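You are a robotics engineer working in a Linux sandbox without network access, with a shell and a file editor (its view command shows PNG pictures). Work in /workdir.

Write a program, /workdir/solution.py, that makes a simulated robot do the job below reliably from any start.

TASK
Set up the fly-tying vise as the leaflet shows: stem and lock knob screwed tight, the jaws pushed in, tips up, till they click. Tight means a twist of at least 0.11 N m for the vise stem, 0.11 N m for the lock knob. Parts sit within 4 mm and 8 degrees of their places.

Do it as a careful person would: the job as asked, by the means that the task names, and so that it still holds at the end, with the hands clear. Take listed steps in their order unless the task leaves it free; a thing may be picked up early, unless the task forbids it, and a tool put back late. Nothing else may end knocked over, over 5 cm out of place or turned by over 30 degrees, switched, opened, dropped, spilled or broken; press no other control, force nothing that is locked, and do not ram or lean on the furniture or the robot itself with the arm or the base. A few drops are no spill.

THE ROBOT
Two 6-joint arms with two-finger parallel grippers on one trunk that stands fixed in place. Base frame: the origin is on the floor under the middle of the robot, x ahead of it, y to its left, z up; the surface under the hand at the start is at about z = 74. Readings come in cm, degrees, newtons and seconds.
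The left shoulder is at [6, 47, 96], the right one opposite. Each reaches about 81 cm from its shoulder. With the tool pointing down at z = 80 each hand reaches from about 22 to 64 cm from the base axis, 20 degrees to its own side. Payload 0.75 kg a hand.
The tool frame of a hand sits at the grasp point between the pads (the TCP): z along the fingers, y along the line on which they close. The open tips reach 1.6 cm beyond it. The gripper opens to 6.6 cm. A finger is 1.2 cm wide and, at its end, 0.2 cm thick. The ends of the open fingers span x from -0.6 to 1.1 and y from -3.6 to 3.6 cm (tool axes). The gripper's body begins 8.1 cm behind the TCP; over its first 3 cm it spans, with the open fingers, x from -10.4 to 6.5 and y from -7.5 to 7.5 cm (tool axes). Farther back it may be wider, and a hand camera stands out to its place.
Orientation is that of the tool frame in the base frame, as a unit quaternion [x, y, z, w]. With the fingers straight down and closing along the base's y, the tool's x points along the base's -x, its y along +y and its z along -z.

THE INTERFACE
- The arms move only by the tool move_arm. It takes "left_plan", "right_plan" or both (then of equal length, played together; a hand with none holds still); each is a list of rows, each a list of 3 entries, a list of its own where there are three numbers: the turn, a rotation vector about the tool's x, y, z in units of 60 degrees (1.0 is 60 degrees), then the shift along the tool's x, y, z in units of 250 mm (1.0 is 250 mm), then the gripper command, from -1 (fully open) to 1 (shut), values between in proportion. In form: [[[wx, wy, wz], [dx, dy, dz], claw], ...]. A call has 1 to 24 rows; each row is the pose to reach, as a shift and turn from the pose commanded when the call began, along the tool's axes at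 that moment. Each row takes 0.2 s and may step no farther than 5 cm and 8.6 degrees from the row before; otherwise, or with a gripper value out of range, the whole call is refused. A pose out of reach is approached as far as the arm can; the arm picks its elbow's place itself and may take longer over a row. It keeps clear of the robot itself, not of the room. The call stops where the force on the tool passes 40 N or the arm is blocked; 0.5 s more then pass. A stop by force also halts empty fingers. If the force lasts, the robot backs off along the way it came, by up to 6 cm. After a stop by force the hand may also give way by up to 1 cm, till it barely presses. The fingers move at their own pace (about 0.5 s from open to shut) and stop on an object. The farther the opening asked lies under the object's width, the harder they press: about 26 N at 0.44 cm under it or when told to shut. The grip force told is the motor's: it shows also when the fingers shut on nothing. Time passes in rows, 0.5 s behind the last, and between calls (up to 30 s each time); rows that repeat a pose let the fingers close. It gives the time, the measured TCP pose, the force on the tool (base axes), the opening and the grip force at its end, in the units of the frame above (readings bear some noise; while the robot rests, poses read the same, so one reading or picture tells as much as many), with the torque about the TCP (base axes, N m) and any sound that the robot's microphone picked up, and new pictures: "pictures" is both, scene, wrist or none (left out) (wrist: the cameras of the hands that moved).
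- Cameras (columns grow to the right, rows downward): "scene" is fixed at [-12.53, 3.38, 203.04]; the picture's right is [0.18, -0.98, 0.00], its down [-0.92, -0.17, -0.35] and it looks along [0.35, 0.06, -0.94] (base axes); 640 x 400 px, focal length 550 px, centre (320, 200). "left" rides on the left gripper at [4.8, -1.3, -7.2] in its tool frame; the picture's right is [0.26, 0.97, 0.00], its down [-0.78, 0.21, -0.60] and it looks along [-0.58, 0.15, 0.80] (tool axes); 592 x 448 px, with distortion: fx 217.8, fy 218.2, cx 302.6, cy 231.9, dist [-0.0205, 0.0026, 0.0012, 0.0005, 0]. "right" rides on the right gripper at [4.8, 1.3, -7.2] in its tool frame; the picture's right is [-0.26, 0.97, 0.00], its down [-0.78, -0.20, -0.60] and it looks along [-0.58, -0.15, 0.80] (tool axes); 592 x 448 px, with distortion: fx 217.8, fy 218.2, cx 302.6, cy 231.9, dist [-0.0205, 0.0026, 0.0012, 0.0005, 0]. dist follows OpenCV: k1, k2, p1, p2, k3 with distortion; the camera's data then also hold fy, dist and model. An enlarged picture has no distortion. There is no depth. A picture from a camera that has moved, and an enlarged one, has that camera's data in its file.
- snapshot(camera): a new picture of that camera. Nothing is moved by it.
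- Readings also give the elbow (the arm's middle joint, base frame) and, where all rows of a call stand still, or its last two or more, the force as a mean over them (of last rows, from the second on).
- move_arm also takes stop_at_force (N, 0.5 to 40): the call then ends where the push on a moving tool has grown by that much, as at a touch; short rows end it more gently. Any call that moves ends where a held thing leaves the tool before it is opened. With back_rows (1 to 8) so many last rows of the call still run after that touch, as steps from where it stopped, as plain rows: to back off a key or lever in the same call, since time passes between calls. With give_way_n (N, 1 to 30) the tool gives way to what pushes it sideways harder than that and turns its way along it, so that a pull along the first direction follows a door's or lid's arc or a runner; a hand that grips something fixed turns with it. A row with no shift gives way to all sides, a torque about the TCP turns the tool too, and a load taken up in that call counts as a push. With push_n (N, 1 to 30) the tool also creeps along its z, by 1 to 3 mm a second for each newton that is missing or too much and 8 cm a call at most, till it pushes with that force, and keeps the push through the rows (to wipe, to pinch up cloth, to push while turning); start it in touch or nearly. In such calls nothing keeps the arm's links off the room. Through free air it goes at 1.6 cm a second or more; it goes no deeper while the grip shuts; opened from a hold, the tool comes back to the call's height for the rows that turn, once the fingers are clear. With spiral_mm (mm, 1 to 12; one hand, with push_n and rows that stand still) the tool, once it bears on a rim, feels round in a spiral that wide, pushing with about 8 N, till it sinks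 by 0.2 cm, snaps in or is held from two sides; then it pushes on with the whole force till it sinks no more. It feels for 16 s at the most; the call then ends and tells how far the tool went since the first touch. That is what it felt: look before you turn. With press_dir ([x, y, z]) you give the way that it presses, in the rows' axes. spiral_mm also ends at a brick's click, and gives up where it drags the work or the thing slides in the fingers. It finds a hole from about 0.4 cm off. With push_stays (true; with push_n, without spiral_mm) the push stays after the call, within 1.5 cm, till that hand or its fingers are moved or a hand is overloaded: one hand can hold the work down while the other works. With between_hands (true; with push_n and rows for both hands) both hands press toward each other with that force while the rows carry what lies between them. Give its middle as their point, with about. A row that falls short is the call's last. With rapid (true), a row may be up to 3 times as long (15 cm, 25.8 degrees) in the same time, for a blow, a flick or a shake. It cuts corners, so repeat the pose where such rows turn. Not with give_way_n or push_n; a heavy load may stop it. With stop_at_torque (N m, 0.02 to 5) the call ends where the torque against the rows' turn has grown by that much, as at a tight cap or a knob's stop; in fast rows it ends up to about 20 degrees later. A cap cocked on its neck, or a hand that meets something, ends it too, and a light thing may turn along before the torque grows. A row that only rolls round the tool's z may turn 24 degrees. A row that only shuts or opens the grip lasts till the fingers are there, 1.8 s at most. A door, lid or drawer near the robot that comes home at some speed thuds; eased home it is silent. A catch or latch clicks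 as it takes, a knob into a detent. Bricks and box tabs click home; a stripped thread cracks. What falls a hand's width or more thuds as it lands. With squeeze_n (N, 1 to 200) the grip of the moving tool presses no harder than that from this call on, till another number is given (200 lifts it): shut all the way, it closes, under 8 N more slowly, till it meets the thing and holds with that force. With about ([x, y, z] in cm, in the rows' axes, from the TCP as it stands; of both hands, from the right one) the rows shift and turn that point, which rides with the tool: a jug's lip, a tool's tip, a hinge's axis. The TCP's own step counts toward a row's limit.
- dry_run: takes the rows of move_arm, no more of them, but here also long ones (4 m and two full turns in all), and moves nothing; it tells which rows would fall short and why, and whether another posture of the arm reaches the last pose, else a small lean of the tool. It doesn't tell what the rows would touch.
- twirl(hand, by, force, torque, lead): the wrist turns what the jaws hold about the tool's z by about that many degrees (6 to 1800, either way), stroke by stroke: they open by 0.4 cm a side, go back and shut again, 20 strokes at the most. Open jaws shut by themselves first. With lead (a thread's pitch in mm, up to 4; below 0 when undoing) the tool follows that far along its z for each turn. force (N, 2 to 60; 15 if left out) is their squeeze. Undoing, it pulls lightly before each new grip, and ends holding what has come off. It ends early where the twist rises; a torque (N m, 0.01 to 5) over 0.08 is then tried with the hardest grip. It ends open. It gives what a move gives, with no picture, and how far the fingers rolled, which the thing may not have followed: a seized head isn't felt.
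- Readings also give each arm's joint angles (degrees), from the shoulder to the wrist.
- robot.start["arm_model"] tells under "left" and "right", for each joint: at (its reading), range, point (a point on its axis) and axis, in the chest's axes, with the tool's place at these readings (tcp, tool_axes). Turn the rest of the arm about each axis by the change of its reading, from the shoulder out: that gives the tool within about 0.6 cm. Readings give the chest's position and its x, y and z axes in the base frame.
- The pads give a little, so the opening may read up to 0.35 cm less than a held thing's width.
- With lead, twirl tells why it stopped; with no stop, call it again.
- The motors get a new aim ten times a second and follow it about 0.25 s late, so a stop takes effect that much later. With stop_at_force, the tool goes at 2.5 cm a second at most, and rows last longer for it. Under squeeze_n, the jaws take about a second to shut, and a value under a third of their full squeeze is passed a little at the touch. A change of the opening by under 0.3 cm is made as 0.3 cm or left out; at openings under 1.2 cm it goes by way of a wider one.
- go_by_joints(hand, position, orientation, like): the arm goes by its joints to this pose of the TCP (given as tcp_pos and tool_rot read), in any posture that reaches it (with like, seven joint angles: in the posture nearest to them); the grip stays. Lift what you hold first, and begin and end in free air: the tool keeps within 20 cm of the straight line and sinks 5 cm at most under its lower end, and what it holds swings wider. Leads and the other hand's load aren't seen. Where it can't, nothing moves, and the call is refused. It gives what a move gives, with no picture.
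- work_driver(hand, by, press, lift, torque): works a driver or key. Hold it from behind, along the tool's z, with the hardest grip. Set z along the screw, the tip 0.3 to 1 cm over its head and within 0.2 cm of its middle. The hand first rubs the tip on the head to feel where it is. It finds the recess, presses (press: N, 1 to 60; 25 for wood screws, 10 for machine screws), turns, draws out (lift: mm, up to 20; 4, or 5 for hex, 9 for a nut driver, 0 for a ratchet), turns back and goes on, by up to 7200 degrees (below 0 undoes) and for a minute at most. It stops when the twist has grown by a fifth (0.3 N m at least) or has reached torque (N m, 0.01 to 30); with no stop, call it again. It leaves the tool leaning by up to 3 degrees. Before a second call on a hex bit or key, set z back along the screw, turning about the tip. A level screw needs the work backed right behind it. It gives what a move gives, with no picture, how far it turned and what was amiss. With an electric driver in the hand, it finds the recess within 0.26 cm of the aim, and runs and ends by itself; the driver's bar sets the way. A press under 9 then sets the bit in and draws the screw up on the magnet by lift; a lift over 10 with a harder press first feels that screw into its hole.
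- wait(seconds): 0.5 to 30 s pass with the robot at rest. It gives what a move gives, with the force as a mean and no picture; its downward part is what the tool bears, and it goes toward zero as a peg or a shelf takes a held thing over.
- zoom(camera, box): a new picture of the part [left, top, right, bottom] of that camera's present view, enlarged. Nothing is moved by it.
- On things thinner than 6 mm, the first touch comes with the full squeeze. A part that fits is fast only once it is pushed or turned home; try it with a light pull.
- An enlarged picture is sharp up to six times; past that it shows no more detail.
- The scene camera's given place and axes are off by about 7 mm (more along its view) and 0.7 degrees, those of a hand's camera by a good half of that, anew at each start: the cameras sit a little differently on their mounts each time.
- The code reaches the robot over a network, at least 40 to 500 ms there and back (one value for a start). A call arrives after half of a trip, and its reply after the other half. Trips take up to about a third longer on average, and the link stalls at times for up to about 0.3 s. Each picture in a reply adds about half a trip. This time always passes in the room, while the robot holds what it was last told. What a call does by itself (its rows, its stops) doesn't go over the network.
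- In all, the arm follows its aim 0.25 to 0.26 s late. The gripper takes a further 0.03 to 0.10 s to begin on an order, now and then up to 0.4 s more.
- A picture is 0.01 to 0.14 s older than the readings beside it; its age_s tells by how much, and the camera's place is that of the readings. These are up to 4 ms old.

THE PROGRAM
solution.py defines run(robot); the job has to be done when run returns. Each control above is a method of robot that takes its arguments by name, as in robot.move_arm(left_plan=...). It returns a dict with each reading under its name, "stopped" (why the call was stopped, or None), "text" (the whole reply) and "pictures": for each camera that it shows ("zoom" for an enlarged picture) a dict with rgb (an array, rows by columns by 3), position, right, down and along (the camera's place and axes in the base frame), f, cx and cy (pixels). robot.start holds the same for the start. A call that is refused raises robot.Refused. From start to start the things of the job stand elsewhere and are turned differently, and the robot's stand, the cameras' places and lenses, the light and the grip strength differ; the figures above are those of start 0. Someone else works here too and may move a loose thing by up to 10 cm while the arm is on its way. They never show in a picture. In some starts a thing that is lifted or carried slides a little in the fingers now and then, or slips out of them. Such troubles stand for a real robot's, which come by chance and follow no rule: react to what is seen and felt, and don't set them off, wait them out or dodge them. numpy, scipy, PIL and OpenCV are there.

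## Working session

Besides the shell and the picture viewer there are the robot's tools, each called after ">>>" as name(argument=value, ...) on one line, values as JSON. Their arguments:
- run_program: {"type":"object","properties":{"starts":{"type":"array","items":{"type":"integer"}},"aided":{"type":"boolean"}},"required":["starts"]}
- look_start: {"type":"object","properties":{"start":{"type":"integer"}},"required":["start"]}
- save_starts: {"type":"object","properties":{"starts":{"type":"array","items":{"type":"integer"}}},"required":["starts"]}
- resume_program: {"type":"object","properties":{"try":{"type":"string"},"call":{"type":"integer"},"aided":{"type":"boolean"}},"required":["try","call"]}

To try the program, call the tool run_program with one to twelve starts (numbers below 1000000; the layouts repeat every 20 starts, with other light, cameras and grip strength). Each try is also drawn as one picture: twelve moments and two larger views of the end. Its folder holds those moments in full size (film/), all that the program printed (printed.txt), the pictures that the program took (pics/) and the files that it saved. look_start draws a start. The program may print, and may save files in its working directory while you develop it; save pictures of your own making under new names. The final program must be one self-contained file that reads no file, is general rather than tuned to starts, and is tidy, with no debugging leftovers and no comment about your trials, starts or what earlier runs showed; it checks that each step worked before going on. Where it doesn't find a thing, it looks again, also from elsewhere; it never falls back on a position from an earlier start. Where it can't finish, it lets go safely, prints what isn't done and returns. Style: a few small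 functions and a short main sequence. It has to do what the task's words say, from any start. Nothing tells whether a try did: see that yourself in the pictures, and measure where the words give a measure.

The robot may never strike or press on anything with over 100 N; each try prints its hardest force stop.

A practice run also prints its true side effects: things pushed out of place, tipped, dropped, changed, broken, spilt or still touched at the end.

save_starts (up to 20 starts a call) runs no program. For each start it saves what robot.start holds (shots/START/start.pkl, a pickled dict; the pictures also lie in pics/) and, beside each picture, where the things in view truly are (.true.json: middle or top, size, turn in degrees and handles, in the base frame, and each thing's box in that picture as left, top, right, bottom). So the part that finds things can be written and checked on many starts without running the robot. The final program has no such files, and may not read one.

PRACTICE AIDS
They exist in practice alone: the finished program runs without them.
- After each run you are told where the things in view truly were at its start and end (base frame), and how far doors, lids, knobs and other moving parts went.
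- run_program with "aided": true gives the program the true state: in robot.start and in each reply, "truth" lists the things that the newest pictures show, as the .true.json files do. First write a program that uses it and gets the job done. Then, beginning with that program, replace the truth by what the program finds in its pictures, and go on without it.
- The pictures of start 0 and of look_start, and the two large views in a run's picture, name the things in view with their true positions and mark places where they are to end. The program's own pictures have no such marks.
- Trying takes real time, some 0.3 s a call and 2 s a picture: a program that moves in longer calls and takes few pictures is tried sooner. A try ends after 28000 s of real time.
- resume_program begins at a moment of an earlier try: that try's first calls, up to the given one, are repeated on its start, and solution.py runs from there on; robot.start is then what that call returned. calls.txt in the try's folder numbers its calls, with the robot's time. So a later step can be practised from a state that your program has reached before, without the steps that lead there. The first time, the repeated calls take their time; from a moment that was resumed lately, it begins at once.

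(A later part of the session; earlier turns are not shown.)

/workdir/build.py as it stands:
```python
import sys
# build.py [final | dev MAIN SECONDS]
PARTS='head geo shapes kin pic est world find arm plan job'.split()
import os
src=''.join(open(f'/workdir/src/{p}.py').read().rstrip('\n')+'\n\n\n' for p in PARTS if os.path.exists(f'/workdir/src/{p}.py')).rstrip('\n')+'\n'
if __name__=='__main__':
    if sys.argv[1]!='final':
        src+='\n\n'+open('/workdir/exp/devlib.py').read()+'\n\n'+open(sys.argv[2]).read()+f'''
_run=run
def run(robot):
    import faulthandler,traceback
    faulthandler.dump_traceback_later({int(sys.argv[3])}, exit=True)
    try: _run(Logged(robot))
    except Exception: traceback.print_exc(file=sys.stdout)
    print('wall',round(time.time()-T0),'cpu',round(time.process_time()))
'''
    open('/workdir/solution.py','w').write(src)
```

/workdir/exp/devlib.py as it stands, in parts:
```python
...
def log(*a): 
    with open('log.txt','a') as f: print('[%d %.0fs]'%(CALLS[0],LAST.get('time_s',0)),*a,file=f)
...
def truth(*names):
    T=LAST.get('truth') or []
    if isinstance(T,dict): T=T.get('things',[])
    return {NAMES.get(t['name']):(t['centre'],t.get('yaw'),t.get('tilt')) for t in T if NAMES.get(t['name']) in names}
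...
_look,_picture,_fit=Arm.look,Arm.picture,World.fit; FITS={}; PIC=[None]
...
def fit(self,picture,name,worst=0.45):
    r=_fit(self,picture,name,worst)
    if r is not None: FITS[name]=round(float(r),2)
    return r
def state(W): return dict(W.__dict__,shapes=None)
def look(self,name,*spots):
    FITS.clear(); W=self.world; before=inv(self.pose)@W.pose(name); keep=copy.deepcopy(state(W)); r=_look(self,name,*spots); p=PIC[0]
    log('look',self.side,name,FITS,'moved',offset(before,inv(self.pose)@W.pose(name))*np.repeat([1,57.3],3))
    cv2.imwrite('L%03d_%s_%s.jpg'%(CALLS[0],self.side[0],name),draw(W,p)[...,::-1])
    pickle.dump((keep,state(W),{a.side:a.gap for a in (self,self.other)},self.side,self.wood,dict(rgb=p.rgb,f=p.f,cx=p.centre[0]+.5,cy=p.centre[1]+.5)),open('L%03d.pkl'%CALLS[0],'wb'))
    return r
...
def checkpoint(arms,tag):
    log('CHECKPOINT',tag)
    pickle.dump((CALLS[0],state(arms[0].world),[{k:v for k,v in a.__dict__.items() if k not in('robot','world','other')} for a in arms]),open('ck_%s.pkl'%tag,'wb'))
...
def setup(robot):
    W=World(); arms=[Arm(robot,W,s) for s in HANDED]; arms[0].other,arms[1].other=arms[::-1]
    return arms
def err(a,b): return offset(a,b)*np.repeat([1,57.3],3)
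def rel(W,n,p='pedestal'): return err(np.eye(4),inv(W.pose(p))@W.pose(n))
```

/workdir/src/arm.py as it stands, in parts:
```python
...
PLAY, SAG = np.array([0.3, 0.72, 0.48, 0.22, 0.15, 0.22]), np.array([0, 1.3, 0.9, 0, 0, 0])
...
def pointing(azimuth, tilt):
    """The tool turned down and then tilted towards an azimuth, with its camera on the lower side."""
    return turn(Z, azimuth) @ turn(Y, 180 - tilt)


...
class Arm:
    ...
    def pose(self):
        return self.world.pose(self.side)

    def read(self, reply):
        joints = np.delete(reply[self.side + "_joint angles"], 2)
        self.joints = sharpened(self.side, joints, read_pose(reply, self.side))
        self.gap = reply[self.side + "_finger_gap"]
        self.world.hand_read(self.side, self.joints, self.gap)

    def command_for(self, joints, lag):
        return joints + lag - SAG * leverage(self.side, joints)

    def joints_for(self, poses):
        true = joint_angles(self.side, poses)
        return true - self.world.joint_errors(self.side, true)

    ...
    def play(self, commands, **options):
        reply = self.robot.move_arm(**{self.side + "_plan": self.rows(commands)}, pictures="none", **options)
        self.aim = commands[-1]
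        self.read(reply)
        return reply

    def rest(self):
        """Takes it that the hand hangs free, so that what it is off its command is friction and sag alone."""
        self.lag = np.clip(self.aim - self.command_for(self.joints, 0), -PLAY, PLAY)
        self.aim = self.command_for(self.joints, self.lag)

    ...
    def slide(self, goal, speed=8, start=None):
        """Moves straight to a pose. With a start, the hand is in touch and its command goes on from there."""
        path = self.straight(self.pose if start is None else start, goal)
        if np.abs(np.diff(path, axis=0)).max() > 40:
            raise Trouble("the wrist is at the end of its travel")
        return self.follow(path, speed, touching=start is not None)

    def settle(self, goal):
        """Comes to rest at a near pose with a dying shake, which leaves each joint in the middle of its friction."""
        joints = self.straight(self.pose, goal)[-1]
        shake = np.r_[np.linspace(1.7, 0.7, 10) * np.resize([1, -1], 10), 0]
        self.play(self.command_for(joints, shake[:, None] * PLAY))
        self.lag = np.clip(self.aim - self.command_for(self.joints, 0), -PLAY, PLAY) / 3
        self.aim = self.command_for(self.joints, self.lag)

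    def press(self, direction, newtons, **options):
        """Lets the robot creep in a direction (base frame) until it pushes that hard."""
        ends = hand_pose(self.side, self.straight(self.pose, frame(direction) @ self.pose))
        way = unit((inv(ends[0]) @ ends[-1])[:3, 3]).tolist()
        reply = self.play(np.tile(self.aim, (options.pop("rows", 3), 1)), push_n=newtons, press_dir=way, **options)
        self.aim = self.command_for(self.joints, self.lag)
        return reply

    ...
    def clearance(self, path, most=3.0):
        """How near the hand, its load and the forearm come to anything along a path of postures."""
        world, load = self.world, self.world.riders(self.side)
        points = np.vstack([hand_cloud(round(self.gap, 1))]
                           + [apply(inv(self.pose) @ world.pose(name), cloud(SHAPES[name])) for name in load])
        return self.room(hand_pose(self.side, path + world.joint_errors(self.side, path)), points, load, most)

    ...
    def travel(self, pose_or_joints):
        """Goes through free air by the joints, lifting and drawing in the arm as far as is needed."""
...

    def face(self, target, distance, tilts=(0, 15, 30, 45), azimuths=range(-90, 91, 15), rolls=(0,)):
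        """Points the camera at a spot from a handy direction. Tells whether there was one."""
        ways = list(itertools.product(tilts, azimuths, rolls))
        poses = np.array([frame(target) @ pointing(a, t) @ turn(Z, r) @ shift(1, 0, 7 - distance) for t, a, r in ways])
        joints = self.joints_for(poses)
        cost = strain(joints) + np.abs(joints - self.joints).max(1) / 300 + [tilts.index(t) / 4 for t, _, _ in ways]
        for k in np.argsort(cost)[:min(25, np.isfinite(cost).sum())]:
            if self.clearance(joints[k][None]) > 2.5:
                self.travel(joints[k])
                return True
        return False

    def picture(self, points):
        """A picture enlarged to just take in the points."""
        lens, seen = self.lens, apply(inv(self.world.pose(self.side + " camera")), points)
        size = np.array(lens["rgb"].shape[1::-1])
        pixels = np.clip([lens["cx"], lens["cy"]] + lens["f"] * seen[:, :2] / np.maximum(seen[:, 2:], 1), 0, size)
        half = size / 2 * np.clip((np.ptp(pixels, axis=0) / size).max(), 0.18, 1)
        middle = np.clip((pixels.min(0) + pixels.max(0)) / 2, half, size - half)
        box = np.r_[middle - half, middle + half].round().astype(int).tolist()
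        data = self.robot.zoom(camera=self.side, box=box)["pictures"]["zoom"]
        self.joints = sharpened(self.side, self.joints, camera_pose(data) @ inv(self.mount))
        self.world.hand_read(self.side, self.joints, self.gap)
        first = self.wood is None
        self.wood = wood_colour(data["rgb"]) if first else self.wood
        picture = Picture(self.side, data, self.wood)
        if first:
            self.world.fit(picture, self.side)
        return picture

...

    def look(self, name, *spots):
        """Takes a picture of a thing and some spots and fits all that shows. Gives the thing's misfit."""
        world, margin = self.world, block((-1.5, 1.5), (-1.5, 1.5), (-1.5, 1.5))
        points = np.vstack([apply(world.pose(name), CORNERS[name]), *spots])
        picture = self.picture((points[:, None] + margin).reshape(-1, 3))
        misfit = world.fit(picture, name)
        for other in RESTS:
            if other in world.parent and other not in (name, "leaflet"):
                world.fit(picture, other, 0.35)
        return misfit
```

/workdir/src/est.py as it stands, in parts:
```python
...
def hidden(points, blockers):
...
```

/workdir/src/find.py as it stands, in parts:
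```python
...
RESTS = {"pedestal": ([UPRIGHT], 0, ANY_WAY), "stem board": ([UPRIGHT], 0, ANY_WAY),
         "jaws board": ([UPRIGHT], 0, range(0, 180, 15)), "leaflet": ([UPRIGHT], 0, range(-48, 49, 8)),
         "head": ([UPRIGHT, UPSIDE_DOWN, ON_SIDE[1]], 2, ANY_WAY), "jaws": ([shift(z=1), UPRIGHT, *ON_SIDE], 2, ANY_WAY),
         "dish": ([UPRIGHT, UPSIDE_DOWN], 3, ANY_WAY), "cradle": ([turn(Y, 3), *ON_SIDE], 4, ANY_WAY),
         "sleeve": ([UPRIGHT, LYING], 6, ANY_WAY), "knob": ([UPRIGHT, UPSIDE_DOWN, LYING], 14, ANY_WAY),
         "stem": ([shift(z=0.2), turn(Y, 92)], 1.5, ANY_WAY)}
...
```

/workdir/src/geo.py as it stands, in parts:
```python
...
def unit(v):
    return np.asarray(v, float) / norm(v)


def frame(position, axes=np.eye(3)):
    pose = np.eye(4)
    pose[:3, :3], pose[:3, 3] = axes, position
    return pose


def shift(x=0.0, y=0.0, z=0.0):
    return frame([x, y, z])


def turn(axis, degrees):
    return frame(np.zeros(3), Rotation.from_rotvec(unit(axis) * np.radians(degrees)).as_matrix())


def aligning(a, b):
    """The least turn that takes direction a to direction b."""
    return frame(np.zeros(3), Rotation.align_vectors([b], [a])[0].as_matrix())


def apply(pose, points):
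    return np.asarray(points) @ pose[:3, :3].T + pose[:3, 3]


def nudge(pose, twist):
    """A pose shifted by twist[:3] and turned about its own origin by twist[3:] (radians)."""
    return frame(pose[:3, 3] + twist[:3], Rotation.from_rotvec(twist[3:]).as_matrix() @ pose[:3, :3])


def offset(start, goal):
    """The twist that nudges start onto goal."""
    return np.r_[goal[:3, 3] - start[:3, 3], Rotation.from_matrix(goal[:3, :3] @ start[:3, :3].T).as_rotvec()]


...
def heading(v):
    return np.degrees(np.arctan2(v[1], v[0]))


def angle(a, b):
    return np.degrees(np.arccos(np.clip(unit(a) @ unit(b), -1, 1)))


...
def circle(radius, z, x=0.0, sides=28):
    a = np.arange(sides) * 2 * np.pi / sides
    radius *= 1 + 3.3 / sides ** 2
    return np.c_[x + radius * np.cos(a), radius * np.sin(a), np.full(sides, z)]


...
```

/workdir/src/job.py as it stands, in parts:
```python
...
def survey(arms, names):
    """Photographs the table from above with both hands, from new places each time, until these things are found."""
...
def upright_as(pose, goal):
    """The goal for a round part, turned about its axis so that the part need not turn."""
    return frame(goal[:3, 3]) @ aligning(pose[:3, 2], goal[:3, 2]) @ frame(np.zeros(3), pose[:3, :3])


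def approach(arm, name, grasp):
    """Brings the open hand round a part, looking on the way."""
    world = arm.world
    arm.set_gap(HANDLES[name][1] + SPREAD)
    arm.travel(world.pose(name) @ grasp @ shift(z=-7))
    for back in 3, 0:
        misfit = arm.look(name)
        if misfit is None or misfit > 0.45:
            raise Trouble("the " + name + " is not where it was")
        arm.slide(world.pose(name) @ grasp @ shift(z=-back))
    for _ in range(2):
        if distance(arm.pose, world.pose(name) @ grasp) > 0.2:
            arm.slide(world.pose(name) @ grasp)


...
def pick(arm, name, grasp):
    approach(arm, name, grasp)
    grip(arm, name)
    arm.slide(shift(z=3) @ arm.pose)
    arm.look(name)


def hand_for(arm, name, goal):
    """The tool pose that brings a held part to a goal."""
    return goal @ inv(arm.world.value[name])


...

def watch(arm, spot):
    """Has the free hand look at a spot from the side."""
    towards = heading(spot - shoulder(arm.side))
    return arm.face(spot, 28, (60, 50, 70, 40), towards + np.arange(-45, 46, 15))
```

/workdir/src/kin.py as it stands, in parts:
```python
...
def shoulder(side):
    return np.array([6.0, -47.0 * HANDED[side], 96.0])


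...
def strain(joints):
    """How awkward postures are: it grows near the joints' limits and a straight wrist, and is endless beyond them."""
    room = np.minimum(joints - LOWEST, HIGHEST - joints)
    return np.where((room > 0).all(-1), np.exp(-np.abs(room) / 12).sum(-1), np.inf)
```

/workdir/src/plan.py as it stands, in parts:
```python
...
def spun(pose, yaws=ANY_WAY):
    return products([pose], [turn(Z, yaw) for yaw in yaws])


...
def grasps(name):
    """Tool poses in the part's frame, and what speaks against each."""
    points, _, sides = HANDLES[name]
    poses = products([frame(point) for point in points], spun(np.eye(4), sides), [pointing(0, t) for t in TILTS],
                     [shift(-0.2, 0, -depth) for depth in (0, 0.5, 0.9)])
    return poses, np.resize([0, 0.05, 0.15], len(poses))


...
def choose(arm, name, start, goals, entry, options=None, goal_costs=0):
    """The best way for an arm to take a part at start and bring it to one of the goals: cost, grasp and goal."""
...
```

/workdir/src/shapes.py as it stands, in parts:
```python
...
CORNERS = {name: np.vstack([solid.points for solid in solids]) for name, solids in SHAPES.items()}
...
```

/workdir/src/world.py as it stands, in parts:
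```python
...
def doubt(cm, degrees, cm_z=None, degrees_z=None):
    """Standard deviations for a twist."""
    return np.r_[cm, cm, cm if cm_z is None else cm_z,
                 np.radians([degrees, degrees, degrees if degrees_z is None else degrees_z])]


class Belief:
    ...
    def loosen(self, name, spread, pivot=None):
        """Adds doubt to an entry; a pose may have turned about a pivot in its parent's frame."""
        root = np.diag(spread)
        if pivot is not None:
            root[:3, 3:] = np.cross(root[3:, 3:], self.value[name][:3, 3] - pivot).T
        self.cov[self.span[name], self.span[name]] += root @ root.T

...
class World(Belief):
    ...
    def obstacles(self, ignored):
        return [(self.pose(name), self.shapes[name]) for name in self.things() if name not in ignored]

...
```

View /workdir/v/a.png

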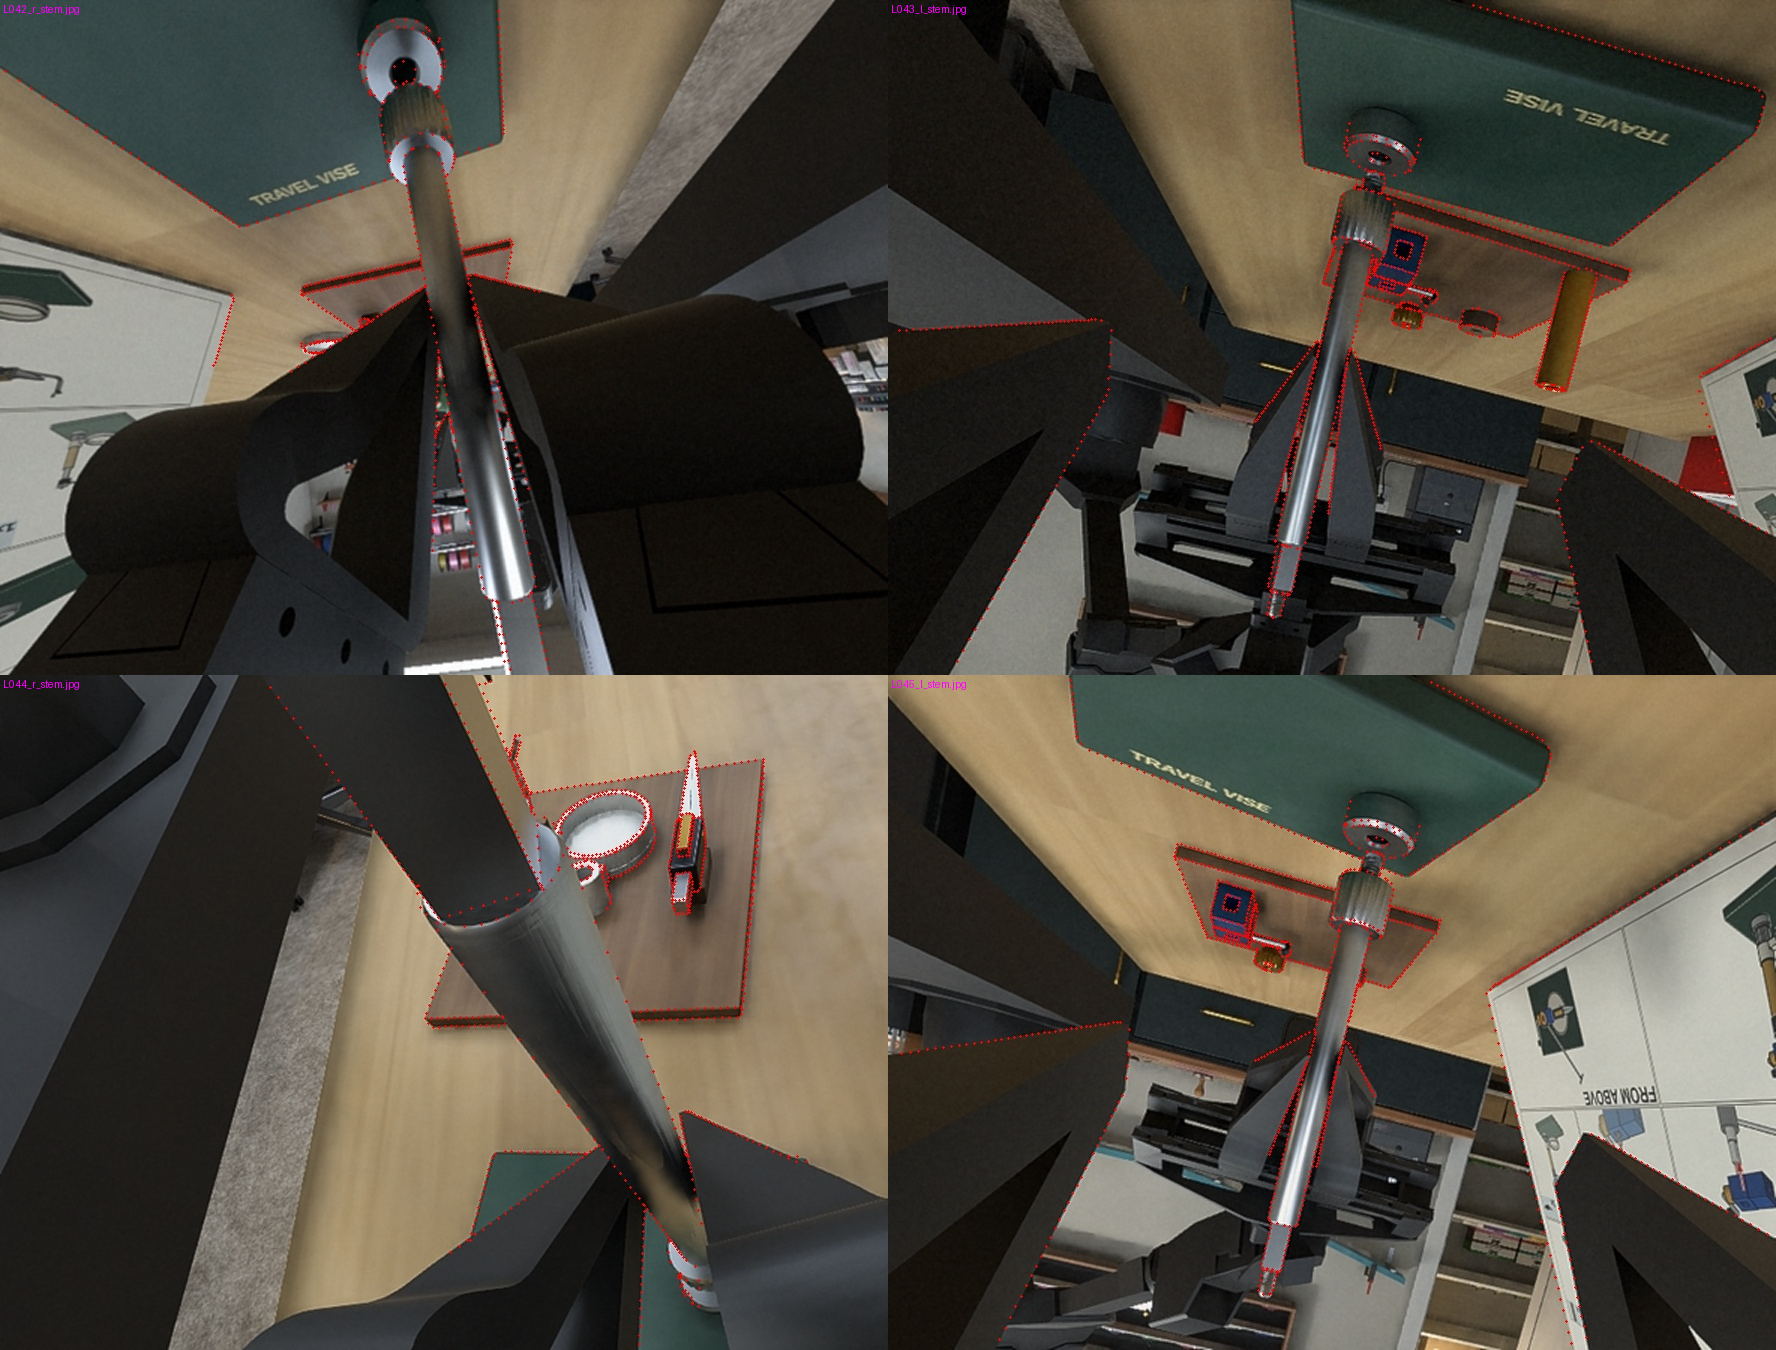

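```bash
cd /workdir
python3 - <<'E'
p='/workdir/src/arm.py'; s=open(p).read()
a=s.index('    def settle(self'); b=s.index('    def press(self')
s=s[:a]+'''    def shake(self, goal, sway=0.0, axis=Z, rows=8, hardest=1.7):
        """Goes to a near pose with a dying shake that frees the joints of their friction, circling it on the way."""
        rounds = [frame(turn(axis, 360 * k / rows)[:3, :3] @ aligning(Z, axis)[:3, 0] * sway) for k in range(rows)]
        joints = self.joints_for(np.array([nudge(pose @ goal, -self.world.value[self.side]) for pose in rounds]))
        lags = np.linspace(hardest, 1, rows) * np.resize([1, -1], rows)
        self.lag = np.zeros(6)
        return self.play(np.vstack([self.command_for(joints, lags[:, None] * PLAY), self.command_for(joints.mean(0), 0)]))

'''+s[b:]
a=s.index('    def face(self'); b=s.index('    def picture(self')
s=s[:a]+'''    def face(self, target, distance, tilts=(0, 15, 30, 45), azimuths=range(-90, 91, 15), dislike=None):
        """Points the camera at a spot from a handy direction. Tells whether there was one."""
        ways = list(itertools.product(tilts, azimuths))
        poses = np.array([frame(target) @ pointing(a, t) @ shift(1, 0, 7 - distance) for t, a in ways])
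        joints = self.joints_for(poses)
        cost = strain(joints) + np.abs(joints - self.joints).max(1) / 300 + [tilts.index(t) / 6 for t, _ in ways]
        cost += [dislike(pose @ self.mount[:, 3]) for pose in poses] if dislike else 0
        for k in np.argsort(cost)[:min(25, np.isfinite(cost).sum())]:
            if self.clearance(joints[k][None]) > 2.5:
                self.travel(joints[k])
                return True
        return False

'''+s[b:]
a=s.index('    def look(self')
s=s[:a]+'''    def look(self, name, spots=None, margin=1.5):
        """Takes a picture of a thing, or just of some spots, and fits all that shows. Tells if the thing fitted."""
        world = self.world
        spots = apply(world.pose(name), CORNERS[name]) if spots is None else np.reshape(spots, (-1, 3))
        picture = self.picture((spots[:, None] + margin * np.vstack([np.eye(3), -np.eye(3)])).reshape(-1, 3))
        misfit = world.fit(picture, name)
        for other in RESTS:
            if other in world.parent and other not in (name, "leaflet"):
                world.fit(picture, other, 0.35)
        return misfit is not None and misfit < 0.45
'''
open(p,'w').write(s)
p='/workdir/src/plan.py'; s=open(p).read()
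s=s.replace('''    return poses, np.resize([0, 0.05, 0.15], len(poses))''','''    lever, blind = norm(poses[:, :3, 3], axis=1), poses[:, 2, 0] > 0.3
    return poses, np.resize([0, 0.05, 0.15], len(poses)) + 0.08 * lever + 0.35 * blind''')
open(p,'w').write(s)
p='/workdir/src/job.py'; s=open(p).read()
s=s.replace('''        misfit = arm.look(name)
        if misfit is None or misfit > 0.45:
''','''        if not arm.look(name):
''')
s=s[:s.index('def watch(')]+'''def watch(arm, spot):
    """Has the free hand look at a spot from the side, across the other camera's line of sight."""
    world = arm.world
    sight = unit(spot - world.pose(arm.other.side + " camera")[:3, 3])
    ring = spot + circle(1.6, 0, sides=6)

    def dislike(eye):
        blockers = [(frame(-eye[:3]) @ pose, solids) for pose, solids in world.obstacles([arm.side, "stem", "table"])]
        return 1.5 * (unit(spot - eye[:3]) @ sight) ** 2 + hidden(ring - eye[:3], blockers).mean()

    return arm.face(spot, 24, (70, 60, 80, 50, 40), heading(spot - shoulder(arm.side)) + np.arange(-60, 61, 15), dislike)


def inspect(arm, name, spot):
    """Both cameras look closely at where a held part meets the vise."""
    for looker in arm, arm.other:
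        arm.world.loosen(looker.side, doubt(0.06, 0.1))
    arm.world.loosen(name, doubt(0.04, 0.3))
    return [looker.look(name, spot, 3) for looker in (arm.other, arm)]
'''
open(p,'w').write(s)
p='/workdir/exp/devlib.py'; s=open(p).read()
s=s.replace("def look(self,name,*spots):","def look(self,name,*spots,**k):").replace("r=_look(self,name,*spots)","r=_look(self,name,*spots,**k)")
open(p,'w').write(s)
E
cat > exp/stem3.py <<'E'
def run(robot):
    arms=setup(robot); L,R=arms; W=L.world
    survey(arms,list(RESTS)); checkpoint(arms,'survey')
    P=W.pose('pedestal')
    c,g,goal=choose(R,'stem',W.pose('stem'),spun(P@shift(z=2.4)),shift(z=1.5)); log('plan',c,g[:3,3],angle(-g[:3,2],Z)*np.sign(-g[2,0]))
    pick(R,'stem',g); log('gap',R.gap,'in hand',err(inv(g),W.value['stem']),truth('stem'))
    hover=lambda z:hand_for(R,'stem',upright_as(W.pose('stem'),W.pose('pedestal')@shift(z=z)))
    R.travel(hand_for(R,'stem',shift(z=2.5)@goal))
    boss=apply(W.pose('pedestal'),[0,0,3.2])
    log('watch',watch(L,boss))
    R.look('stem');L.look('stem'); R.slide(hover(3.8),5)
    checkpoint(arms,'hover')
    for trial in range(5):
        inspect(R,'stem',boss); log('stem',rel(W,'stem'))
        trim=np.zeros(6); t0=LAST['time_s']
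        for k in range(10):
            z=[3.3,3.2][k] if k<2 else 2.35
            want=upright_as(W.pose('stem'),W.pose('pedestal')@shift(z=z))
            r=R.shake(hand_for(R,'stem',nudge(want,trim)),0.1*(k>1))
            e=offset(W.pose('stem'),want); 
            if k>1: e[2]=0
            trim=trim+0.6*e
            log(k,'stem',rel(W,'stem'),'trim',trim[:3],r['right_contact_force'])
            if k>1 and rel(W,'stem')[2]<2.5: break
            if k%3==1: inspect(R,'stem',boss); log('   seen',rel(W,'stem'))
        inspect(R,'stem',boss); log('DONE',k,LAST['time_s']-t0,rel(W,'stem'),truth('stem'))
        R.rest(); R.slide(hover(3.8),4)
E
python3 build.py dev exp/stem3.py 600
```

```text
(no output)
```

>>> run_program(starts=[6,10], aided=true)

```text
start 6: the program ran to its end; ended at 178 s after 106 calls; force stops 0; side effects: vise stem is still touched; picture: runs/012_start6/film.png
truly, at the start (base frame, cm): vise pedestal middle [37.7, 10.6, 75.4], turned -14.0 degrees; clippings dish middle [38.5, 37.8, 75.8], turned -104.0 degrees; spacer sleeve middle [42.3, -7.4, 78.0], turned 61.0 degrees; bobbin cradle middle [32.3, 37.6, 77.2], turned -104.0 degrees; rotary head middle [35.9, -11.3, 75.9], turned 75.0 degrees; vise stem middle [43.0, -19.5, 83.8], turned -90.0 degrees; lock knob middle [36.6, -21.1, 75.5], turned 7.0 degrees; vise jaws middle [44.0, 34.0, 77.2], turned 67.0 degrees; vise stem board middle [39.0, -14.5, 75.0], turned -90.0 degrees; leaflet middle [63.3, 4.3, 87.3], turned -90.0 degrees; vise jaws board middle [38.3, 36.0, 74.9], turned -104.0 degrees
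truly, at the end (base frame, cm): vise pedestal middle [37.7, 10.4, 75.4], turned -15.0 degrees; clippings dish middle [38.5, 37.8, 75.8], turned -104.0 degrees; spacer sleeve middle [42.2, -7.5, 78.0], turned 60.0 degrees; bobbin cradle middle [32.3, 37.6, 77.2], turned -104.0 degrees; rotary head middle [35.7, -11.4, 75.9], turned 84.0 degrees; vise stem middle [41.7, 9.6, 87.1], turned -134.0 degrees; lock knob middle [36.4, -21.1, 75.5], turned 6.0 degrees; vise jaws middle [44.0, 34.0, 77.2], turned 67.0 degrees; vise jaws board middle [38.3, 36.0, 74.9], turned -104.0 degrees; leaflet middle [63.3, 4.3, 87.3], turned -90.0 degrees; vise stem board middle [38.8, -14.6, 75.0], turned -91.0 degrees
wall 185 cpu 47

start 10: the program ran to its end; ended at 223 s after 129 calls; force stops 0; side effects: vise stem is still touched; picture: runs/012_start10/film.png
truly, at the start (base frame, cm): vise pedestal middle [49.7, 12.7, 75.4], turned -14.0 degrees; clippings dish middle [36.4, 36.1, 75.8], turned -108.0 degrees; spacer sleeve middle [50.8, -3.7, 78.0], turned -38.0 degrees; bobbin cradle middle [36.9, 27.5, 76.9], turned 0.0 degrees; rotary head middle [40.9, -6.3, 75.9], turned 74.0 degrees; vise stem middle [48.0, -14.5, 83.8], turned -90.0 degrees; lock knob middle [36.4, -15.4, 75.5], turned -55.0 degrees; vise jaws middle [42.9, 35.3, 77.2], turned 56.0 degrees; vise stem board middle [44.0, -9.5, 75.0], turned -90.0 degrees; vise jaws board middle [36.9, 36.3, 74.9], turned -94.0 degrees; leaflet middle [70.3, 13.4, 87.3], turned -92.0 degrees
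truly, at the end (base frame, cm): vise pedestal middle [49.9, 12.2, 75.4], turned -18.0 degrees; clippings dish middle [36.4, 36.1, 75.8], turned -108.0 degrees; spacer sleeve middle [50.8, -3.8, 78.0], turned -38.0 degrees; bobbin cradle middle [36.9, 27.5, 76.9], turned 0.0 degrees; rotary head middle [40.8, -6.4, 75.9], turned 84.0 degrees; vise stem middle [53.8, 11.3, 86.9], turned -13.0 degrees; lock knob middle [36.3, -15.4, 75.5], turned -55.0 degrees; vise jaws middle [42.9, 35.3, 77.2], turned 56.0 degrees; leaflet middle [70.3, 13.4, 87.3], turned -92.0 degrees; vise jaws board middle [36.9, 36.3, 74.9], turned -94.0 degrees; vise stem board middle [43.9, -9.6, 75.0], turned -90.0 degrees
wall 220 cpu 49
```

```bash
cd /workdir; grep -v "look " runs/012_start6/log.txt | cut -c1-230; echo; grep -v "look " runs/012_start10/log.txt | cut -c1-230; grep "look " runs/012_start6/log.txt | cut -c1-200 | head -14
```

```text
[18 18s] CHECKPOINT survey
[18 18s] plan 1.2103452712108258 [-0.04  0.16  6.61] 34.00000000000001
[28 50s] gap 1.08 in hand [-0.19  0.02 -0.14  0.   -0.42  0.43] {'stem': ([42.8, -19.6, 86.6], -88.0, 0)}
[30 59s] watch True
[33 62s] CHECKPOINT hover
[35 62s] stem [ -0.29   0.     3.82   0.47  -0.03 150.22]
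[36 66s] 0 stem [ -0.3    0.16   2.82   0.26  -0.3  150.03] trim [-0.15  0.13  0.29] [-0.5, -1.3, -2.0]
[37 69s] 1 stem [ -0.11   0.19   2.54  -0.09  -0.12 149.94] trim [-0.19  0.26  0.68] [1.4, 3.6, -0.7]
[39 69s]    seen [  0.27   0.34   2.77   0.18  -0.3  150.01]
[40 73s] 2 stem [  0.2   -0.1    2.82  -0.12   0.34 150.06] trim [-0.09  0.17  0.68] [0.1, -0.3, -1.5]
[41 75s] 3 stem [ -0.07   0.13   2.83   0.12  -0.05 150.03] trim [-0.11  0.26  0.68] [-1.0, -1.3, -1.3]
[42 78s] 4 stem [ -0.     0.     2.84  -0.41  -0.11 149.83] trim [-0.12  0.26  0.68] [-1.9, -2.2, -0.8]
[44 78s]    seen [  0.08   0.18   2.85  -0.16  -0.48 150.24]
[45 82s] 5 stem [  0.04  -0.06   2.43  -0.11   0.13 150.08] trim [-0.1   0.23  0.68] [0.6, 2.7, -2.4]
[47 82s] DONE 5 20.300000000000004 [  0.11   0.07   2.41  -0.3    0.62 150.34] {'stem': ([41.5, 9.5, 85.2], -134.0, 1)}
[50 85s] stem [  0.     0.28   3.18   0.19  -0.39 150.41]
[51 90s] 0 stem [ -0.22  -0.34   4.17   0.12   0.95 150.44] trim [-0.18 -0.17 -0.52] [1.0, 1.4, -1.9]
[52 92s] 1 stem [ -0.1   -0.05   3.51  -0.09   0.08 150.28] trim [-0.24 -0.19 -0.7 ] [0.9, 1.0, -1.8]
[54 92s]    seen [ -0.     0.16   3.41  -0.43   0.36 150.63]
[55 96s] 2 stem [ -0.15  -0.28   2.79  -0.03   1.04 150.34] trim [-0.36 -0.33 -0.7 ] [0.9, 2.6, 2.9]
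[56 99s] 3 stem [ -0.04   0.13   2.63   0.16   0.19 150.53] trim [-0.37 -0.25 -0.7 ] [1.4, 1.2, 1.6]
[57 101s] 4 stem [ -0.12   0.32   2.53  -0.07  -0.86 150.31] trim [-0.4  -0.04 -0.7 ] [-2.7, -5.6, -0.9]
[59 101s]    seen [  0.     0.32   2.47  -0.17  -1.09 150.38]
[60 106s] 5 stem [ -0.12   0.1    2.42   0.04  -0.07 150.22] trim [-0.45  0.03 -0.7 ] [-0.2, -2.5, -1.8]
[62 106s] DONE 5 20.400000000000006 [ -0.02   0.28   2.4    0.18  -0.5  149.89] {'stem': ([41.7, 9.7, 85.3], -132.0, 3)}
[65 109s] stem [  0.07   0.11   3.88  -0.12  -1.32 149.44]
[66 114s] 0 stem [ -0.01  -0.37   3.84  -0.41   0.85 149.21] trim [-0.06 -0.22 -0.32] [-1.2, -1.6, -1.8]
[67 116s] 1 stem [ -0.17  -0.11   3.32   0.37   0.61 149.28] trim [-0.17 -0.26 -0.39] [2.1, 3.7, -2.4]
[69 116s]    seen [ -0.05  -0.02   3.3    0.32   0.28 149.36]
[70 120s] 2 stem [ -0.17  -0.42   3.49  -0.03   1.53 149.28] trim [-0.32 -0.48 -0.39] [0.1, 0.7, -0.6]
[71 123s] 3 stem [ -0.13   0.18   2.95   0.02  -0.48 149.2 ] trim [-0.38 -0.36 -0.39] [-1.1, -1.4, -2.0]
[72 126s] 4 stem [ -0.17   0.23   2.58   0.08  -0.28 148.95] trim [-0.44 -0.21 -0.39] [2.0, 1.2, -2.9]
[74 126s]    seen [  0.05   0.28   2.6    0.71  -0.83 149.3 ]
[75 130s] 5 stem [  0.31  -0.08   2.94  -0.3   -0.18 149.47] trim [-0.27 -0.29 -0.39] [-2.0, -3.0, -1.2]
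[76 132s] 6 stem [  0.09  -0.05   2.82   0.01   0.1  149.67] trim [-0.23 -0.34 -0.39] [-0.2, -0.9, -2.2]
[77 135s] 7 stem [ -0.14   0.1    2.85   0.2   -0.24 149.75] trim [-0.3  -0.26 -0.39] [-0.4, -0.8, -1.9]
[79 135s]    seen [ -0.07   0.19   2.84   0.37  -0.09 149.16]
[80 139s] 8 stem [ -0.01  -0.2    2.99   0.08   0.52 148.91] trim [-0.33 -0.37 -0.39] [1.9, 2.7, -2.1]
[81 141s] 9 stem [  0.06  -0.17   3.02  -0.11   0.35 148.89] trim [-0.32 -0.48 -0.39] [1.7, 1.6, -1.4]
[83 141s] DONE 9 32.10000000000001 [  0.29  -0.22   2.94  -0.26  -0.26 149.81] {'stem': ([41.5, 9.7, 85.8], -132.0, 1)}
[86 144s] stem [ -0.03  -0.1    4.22   0.37   0.28 149.99]
[87 148s] 0 stem [ -0.12  -0.16   4.1   -0.1    0.76 149.94] trim [-0.09 -0.08 -0.48] [-0.1, -1.2, -2.1]
[88 151s] 1 stem [ -0.24  -0.34   4.09  -0.1    0.97 149.81] trim [-0.28 -0.25 -1.02] [-1.3, -3.5, -0.9]
[90 151s]    seen [ -0.1   -0.16   4.05  -0.28   0.73 150.1 ]
[91 155s] 2 stem [ -0.08   0.04   2.24   0.21   0.11 150.03] trim [-0.32 -0.21 -1.02] [-0.4, 0.2, -0.9]
[93 155s] DONE 2 10.800000000000011 [ -0.05   0.15   2.29   0.65   0.71 150.17] {'stem': ([41.6, 9.4, 85.1], -133.0, 0)}
[96 158s] stem [  0.05  -0.06   4.28  -0.67   0.01 149.86]
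[97 162s] 0 stem [ -0.43  -0.57   4.8    0.01   1.63 149.59] trim [-0.33 -0.27 -0.9 ] [-1.2, -3.0, -1.2]
[98 165s] 1 stem [ -0.1   -0.03   3.47   0.1    0.34 149.39] trim [-0.39 -0.28 -1.06] [0.3, -0.1, -1.7]
[100 165s]    seen [ -0.02   0.     3.47   0.02   0.07 149.45]
[101 169s] 2 stem [ -0.1   -0.26   2.79   0.     0.88 149.39] trim [-0.49 -0.41 -1.06] [0.0, 0.6, -0.6]
[102 172s] 3 stem [ -0.09  -0.15   2.85  -0.06   0.42 149.4 ] trim [-0.56 -0.49 -1.06] [0.7, -0.8, -1.1]
[103 174s] 4 stem [ -0.17   0.23   2.47   0.24  -0.35 149.43] trim [-0.63 -0.33 -1.06] [1.2, 3.6, -1.8]
[105 174s] DONE 4 15.799999999999983 [ -0.03   0.26   2.43   1.02  -0.01 149.75] {'stem': ([41.6, 9.2, 85.3], -134.0, 1)}

[19 21s] CHECKPOINT survey
[19 21s] plan 2.451645449121366 [-0.31  0.08  8.93] 58.00000000000001
[30 54s] gap 1.12 in hand [-0.25  0.07  0.14  0.09 -1.05  0.51] {'stem': ([47.9, -14.6, 86.4], -90.0, 1)}
[32 63s] watch True
[35 66s] CHECKPOINT hover
[37 66s] stem [ -0.1    0.7    3.07   0.91   0.88 -90.09]
[38 71s] 0 stem [ -0.42   0.06   2.88   0.29   0.03 -90.24] trim [-0.23  0.09  0.25] [0.3, 0.3, -2.1]
[39 73s] 1 stem [ -0.32   0.09   3.72  -0.11   0.42 -90.52] trim [-0.41  0.19 -0.06] [-2.5, -1.7, -1.2]
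[41 73s]    seen [ -0.2    0.29   3.62   0.55   0.82 -90.42]
[42 78s] 2 stem [ -0.03   0.02   2.4   -0.42  -0.46 -90.43] trim [-0.42  0.21 -0.06] [1.0, 1.2, -2.6]
[44 78s] DONE 2 11.200000000000003 [  0.01   0.     2.29   0.24  -0.1  -89.93] {'stem': ([53.6, 11.6, 85.1], -16.0, 0)}
[47 81s] stem [ -0.01   0.39   2.25   0.69   0.36 -90.34]
[48 85s] 0 stem [  0.23   0.01   3.54   0.31   0.14 -90.32] trim [ 0.14 -0.03 -0.14] [2.3, 2.1, -2.5]
[49 87s] 1 stem [  0.11   0.04   3.48   0.04   0.31 -90.26] trim [ 0.2  -0.02 -0.32] [-2.4, -0.3, -2.7]
[51 87s]    seen [  0.14   0.19   3.46   0.31   0.42 -90.2 ]
[52 92s] 2 stem [ -0.29  -0.01   3.39  -0.48  -0.02 -90.16] trim [ 0.04  0.02 -0.32] [-0.5, 0.7, -1.9]
[53 94s] 3 stem [ -0.26  -0.35   3.44  -0.63  -0.55 -90.18] trim [-0.17 -0.15 -0.32] [2.5, 1.4, -1.1]
[54 97s] 4 stem [  0.01  -0.09   3.25   0.09   0.01 -90.08] trim [-0.17 -0.2  -0.32] [-1.4, -1.2, -1.2]
[56 97s]    seen [  0.11  -0.41   3.2   -0.74   0.09 -88.72]
[57 101s] 5 stem [  0.09   0.1    3.33  -0.19   0.11 -88.64] trim [-0.1  -0.16 -0.32] [0.5, 0.3, -2.3]
[58 104s] 6 stem [ -0.24   0.19   3.62  -0.06  -0.03 -88.86] trim [-0.21 -0.01 -0.32] [-1.4, -2.6, -0.8]
[59 106s] 7 stem [  0.05   0.12   3.18   0.05   0.29 -88.89] trim [-0.17  0.05 -0.32] [1.3, 1.7, -1.9]
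[61 106s]    seen [  0.08   0.27   3.07  -0.09   0.21 -88.48]
[62 110s] 8 stem [  0.09  -0.27   3.47  -0.04  -0.18 -88.47] trim [-0.15 -0.12 -0.32] [-3.3, -1.7, -0.9]
[63 113s] 9 stem [  0.21   0.05   2.86   0.1    0.22 -88.54] trim [-0.03 -0.12 -0.32] [-1.7, -0.6, -0.9]
[65 113s] DONE 9 32.30000000000001 [  0.25   0.17   2.71   0.3    0.22 -87.86] {'stem': ([53.4, 11.3, 85.6], -16.0, 0)}
[68 116s] stem [ -0.08   0.26   3.84   0.98   0.08 -87.92]
[69 121s] 0 stem [ -0.08   0.02   3.37  -0.39   0.09 -87.9 ] trim [-0.04  0.02 -0.04] [-2.2, -0.7, -2.4]
[70 123s] 1 stem [ -0.05  -0.24   3.94  -0.8   -0.49 -87.85] trim [-0.11 -0.11 -0.49] [-1.7, -1.2, -1.2]
[72 123s]    seen [ -0.01  -0.13   3.81  -0.54  -0.47 -87.75]
[73 128s] 2 stem [ -0.42  -0.18   3.55  -0.72  -0.14 -87.95] trim [-0.38 -0.15 -0.49] [-1.8, -1.9, -1.4]
[74 130s] 3 stem [  0.05  -0.09   2.93  -0.14   0.03 -88.17] trim [-0.37 -0.21 -0.49] [3.3, 1.8, -2.0]
[75 133s] 4 stem [  0.14  -0.07   2.93  -0.03   0.2  -87.98] trim [-0.29 -0.27 -0.49] [2.4, 2.9, -3.3]
[77 133s]    seen [  0.22   0.08   2.72   0.5    0.18 -87.99]
[78 137s] 5 stem [  0.     0.05   2.73   0.02  -0.39 -88.32] trim [-0.28 -0.25 -0.49] [5.5, 4.7, -2.5]
[79 140s] 6 stem [ -0.11  -0.33   3.79  -0.76   0.06 -88.15] trim [-0.4  -0.42 -0.49] [-0.9, -1.2, -1.0]
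[80 142s] 7 stem [ -0.07   0.15   2.76   0.18   0.1  -88.15] trim [-0.42 -0.32 -0.49] [2.0, 1.5, -1.5]
[82 142s]    seen [  0.     0.28   2.65   0.63   0.14 -88.14]
[83 146s] 8 stem [  0.15   0.23   2.76   0.8    0.11 -87.93] trim [-0.29 -0.21 -0.49] [-1.4, -1.2, -1.8]
[84 149s] 9 stem [  0.01  -0.07   2.91  -0.17  -0.24 -88.13] trim [-0.3  -0.26 -0.49] [3.0, 2.9, -2.4]
[86 149s] DONE 9 32.30000000000001 [  0.04   0.1    2.79   0.18   0.08 -88.1 ] {'stem': ([53.5, 11.4, 85.7], -17.0, 0)}
[89 152s] stem [  0.08  -0.22   4.41   0.07   0.25 -86.74]
[90 156s] 0 stem [ -0.05  -0.16   3.78  -0.62  -0.32 -86.86] trim [-0.05 -0.09 -0.29] [-0.5, -0.6, -2.0]
[91 159s] 1 stem [  0.25   0.29   3.05   0.61   0.23 -86.71] trim [ 0.14  0.04 -0.2 ] [-0.1, -1.7, -3.1]
[93 159s]    seen [  0.29   0.41   2.99   0.93   0.37 -86.26]
[94 163s] 2 stem [ -0.2   -0.16   2.87  -0.53   0.1  -86.35] trim [ 0.   -0.02 -0.2 ] [-0.6, -1.4, -2.2]
[95 165s] 3 stem [ -0.34  -0.8    4.27  -1.55  -0.73 -86.66] trim [-0.32 -0.43 -0.2 ] [0.5, 0.3, -1.2]
[96 168s] 4 stem [  0.24   0.59   2.9    0.65   0.46 -86.38] trim [-0.09 -0.13 -0.2 ] [-1.3, -0.3, -2.8]
[98 168s]    seen [  0.28   0.54   2.8    1.03   0.57 -85.66]
[99 172s] 5 stem [ -0.25  -0.33   3.69  -0.35  -0.12 -86.07] trim [-0.29 -0.28 -0.2 ] [-4.2, -4.6, -0.6]
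[100 175s] 6 stem [  0.04  -0.37   3.37  -0.13  -0.36 -85.96] trim [-0.32 -0.5  -0.2 ] [-0.2, -0.7, -1.0]
[101 177s] 7 stem [  0.4    0.5    2.8    0.65   0.24 -85.83] trim [-0.01 -0.27 -0.2 ] [-1.3, -1.1, -1.8]
[103 177s]    seen [  0.47   0.49   2.83   1.18   0.27 -85.11]
[104 181s] 8 stem [ -0.22  -0.09   3.71  -0.6   -0.02 -85.11] trim [-0.15 -0.29 -0.2 ] [-5.1, -3.7, -0.9]
[105 184s] 9 stem [  0.01   0.03   2.99   0.19   0.13 -84.94] trim [-0.14 -0.28 -0.2 ] [2.6, 0.8, -2.6]
[107 184s] DONE 9 31.900000000000006 [  0.05   0.09   2.85   0.74   0.45 -84.63] {'stem': ([53.6, 11.4, 85.8], -14.0, 1)}
[110 187s] stem [  0.22   0.26   3.78   0.89   0.13 -84.36]
[111 191s] 0 stem [ -0.16  -0.45   4.55  -1.09  -0.11 -84.54] trim [-0.16 -0.24 -0.75] [-0.9, -0.8, -1.5]
[112 194s] 1 stem [  0.14   0.1    2.97   0.46   0.19 -84.35] trim [-0.06 -0.2  -0.61] [-2.2, -0.9, -2.0]
[114 194s]    seen [  0.2    0.22   2.91   0.92   0.35 -84.06]
[115 198s] 2 stem [ -0.12  -0.01   2.74  -0.61  -0.15 -84.29] trim [-0.14 -0.19 -0.61] [-0.9, -1.7, -0.4]
[116 201s] 3 stem [ -0.25  -0.13   3.41  -0.71  -0.53 -84.36] trim [-0.3  -0.23 -0.61] [-3.0, -3.2, -0.8]
[117 204s] 4 stem [ -0.11   0.26   2.59   0.24   0.18 -84.44] trim [-0.33 -0.06 -0.61] [0.6, -1.1, -1.9]
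[119 204s]    seen [ -0.07   0.39   2.5    0.73   0.22 -84.08]
[120 208s] 5 stem [ -0.1    0.03   2.82   0.28  -0.37 -84.47] trim [-0.38 -0.03 -0.61] [-3.7, -2.8, -0.8]
[121 211s] 6 stem [ -0.18  -0.37   2.72  -0.6    0.02 -84.35] trim [-0.54 -0.21 -0.61] [2.7, 2.6, -2.0]
[122 213s] 7 stem [  0.2    0.1    2.74   0.35  -0.01 -84.21] trim [-0.41 -0.18 -0.61] [-0.5, -0.5, -1.3]
[124 213s]    seen [  0.22   0.14   2.67   0.29   0.17 -83.73]
[125 218s] 8 stem [ -0.15  -0.     2.91  -0.28   0.45 -83.79] trim [-0.5  -0.16 -0.61] [-0.8, -0.7, -1.5]
[126 220s] 9 stem [  0.19   0.12   3.2   -0.25   0.03 -83.54] trim [-0.37 -0.12 -0.61] [-2.1, -1.3, -1.8]
[128 220s] DONE 9 33.19999999999999 [  0.2    0.25   3.09   0.23   0.19 -83.32] {'stem': ([53.3, 11.3, 86.1], -13.0, 1)}
[21 42s] look right stem {'stem': 0.27, 'pedestal': 0.26, 'stem board': 0.31, 'jaws board': 0.19, 'head': 0.32, 'jaws': 0.71, 'dish': 0.14, 'cradle': 0.04, 'sleeve': 0.05, 'knob': 0.95} moved [-0.19  
[23 45s] look right stem {'stem': 0.24, 'pedestal': 0.23, 'stem board': 0.36, 'jaws board': 0.15, 'head': 0.33, 'jaws': 0.65, 'dish': 0.28, 'cradle': 0.11, 'sleeve': 0.37, 'knob': 0.16} moved [-0.07 -
[28 50s] look right stem {'stem': 0.3, 'stem board': 0.25, 'head': 0.32, 'knob': -0.24} moved [-0.07  0.02 -0.03 -0.21 -0.36  0.11]
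[31 59s] look right stem {'stem': 0.26, 'pedestal': -0.05, 'jaws board': 0.38, 'jaws': 0.4, 'dish': 0.26, 'cradle': 0.16} moved [ 0.02 -0.01  0.04  0.04  0.08  0.01]
[32 59s] look left stem {'stem': 0.42, 'stem board': 0.29, 'head': 0.46, 'sleeve': 0.45, 'knob': 0.08} moved [-0.3  -0.34 -0.04  0.76 -0.63 -0.11]
[34 62s] look left stem {'stem': 0.53, 'pedestal': 0.27, 'stem board': 0.62, 'head': 0.44, 'sleeve': 0.26, 'knob': 0.29} moved [-0.13  0.19 -0.07  0.03  0.03  0.27]
[35 62s] look right stem {'stem': 0.62, 'pedestal': 0.37} moved [ 0. -0.  0.  0. -0. -0.]
[38 69s] look left stem {'stem': 0.43, 'pedestal': 0.21, 'stem board': 0.5, 'head': 0.46, 'knob': 0.07} moved [-0.33 -0.26 -0.23 -0.19 -0.02  0.36]
[39 69s] look right stem {'stem': 0.46, 'pedestal': 0.4} moved [ 0. -0.  0.  0. -0.  0.]
[43 78s] look left stem {'stem': 0.41, 'pedestal': 0.19, 'stem board': 0.47, 'head': 0.44, 'sleeve': 0.24, 'knob': 0.15} moved [-0.19  0.01  0.12 -0.39 -0.22  0.06]
[44 78s] look right stem {'stem': 0.47, 'pedestal': 0.38} moved [ 0.  0.  0. -0. -0. -0.]
[46 82s] look left stem {'stem': 0.38, 'pedestal': 0.17, 'stem board': 0.48, 'head': 0.4, 'sleeve': 0.4, 'knob': 0.06} moved [-0.06  0.02  0.03 -0.41  0.5   0.08]
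[47 82s] look right stem {'stem': 0.38, 'pedestal': 0.4} moved [-0.01 -0.04  0.01 -0.05 -0.    0.16]
[49 85s] look left stem {'stem': 0.41, 'pedestal': 0.17, 'stem board': 0.48, 'head': 0.42, 'sleeve': -0.25, 'knob': 0.17} moved [-0.05  0.   -0.03 -0.35  0.38  0.18]
```

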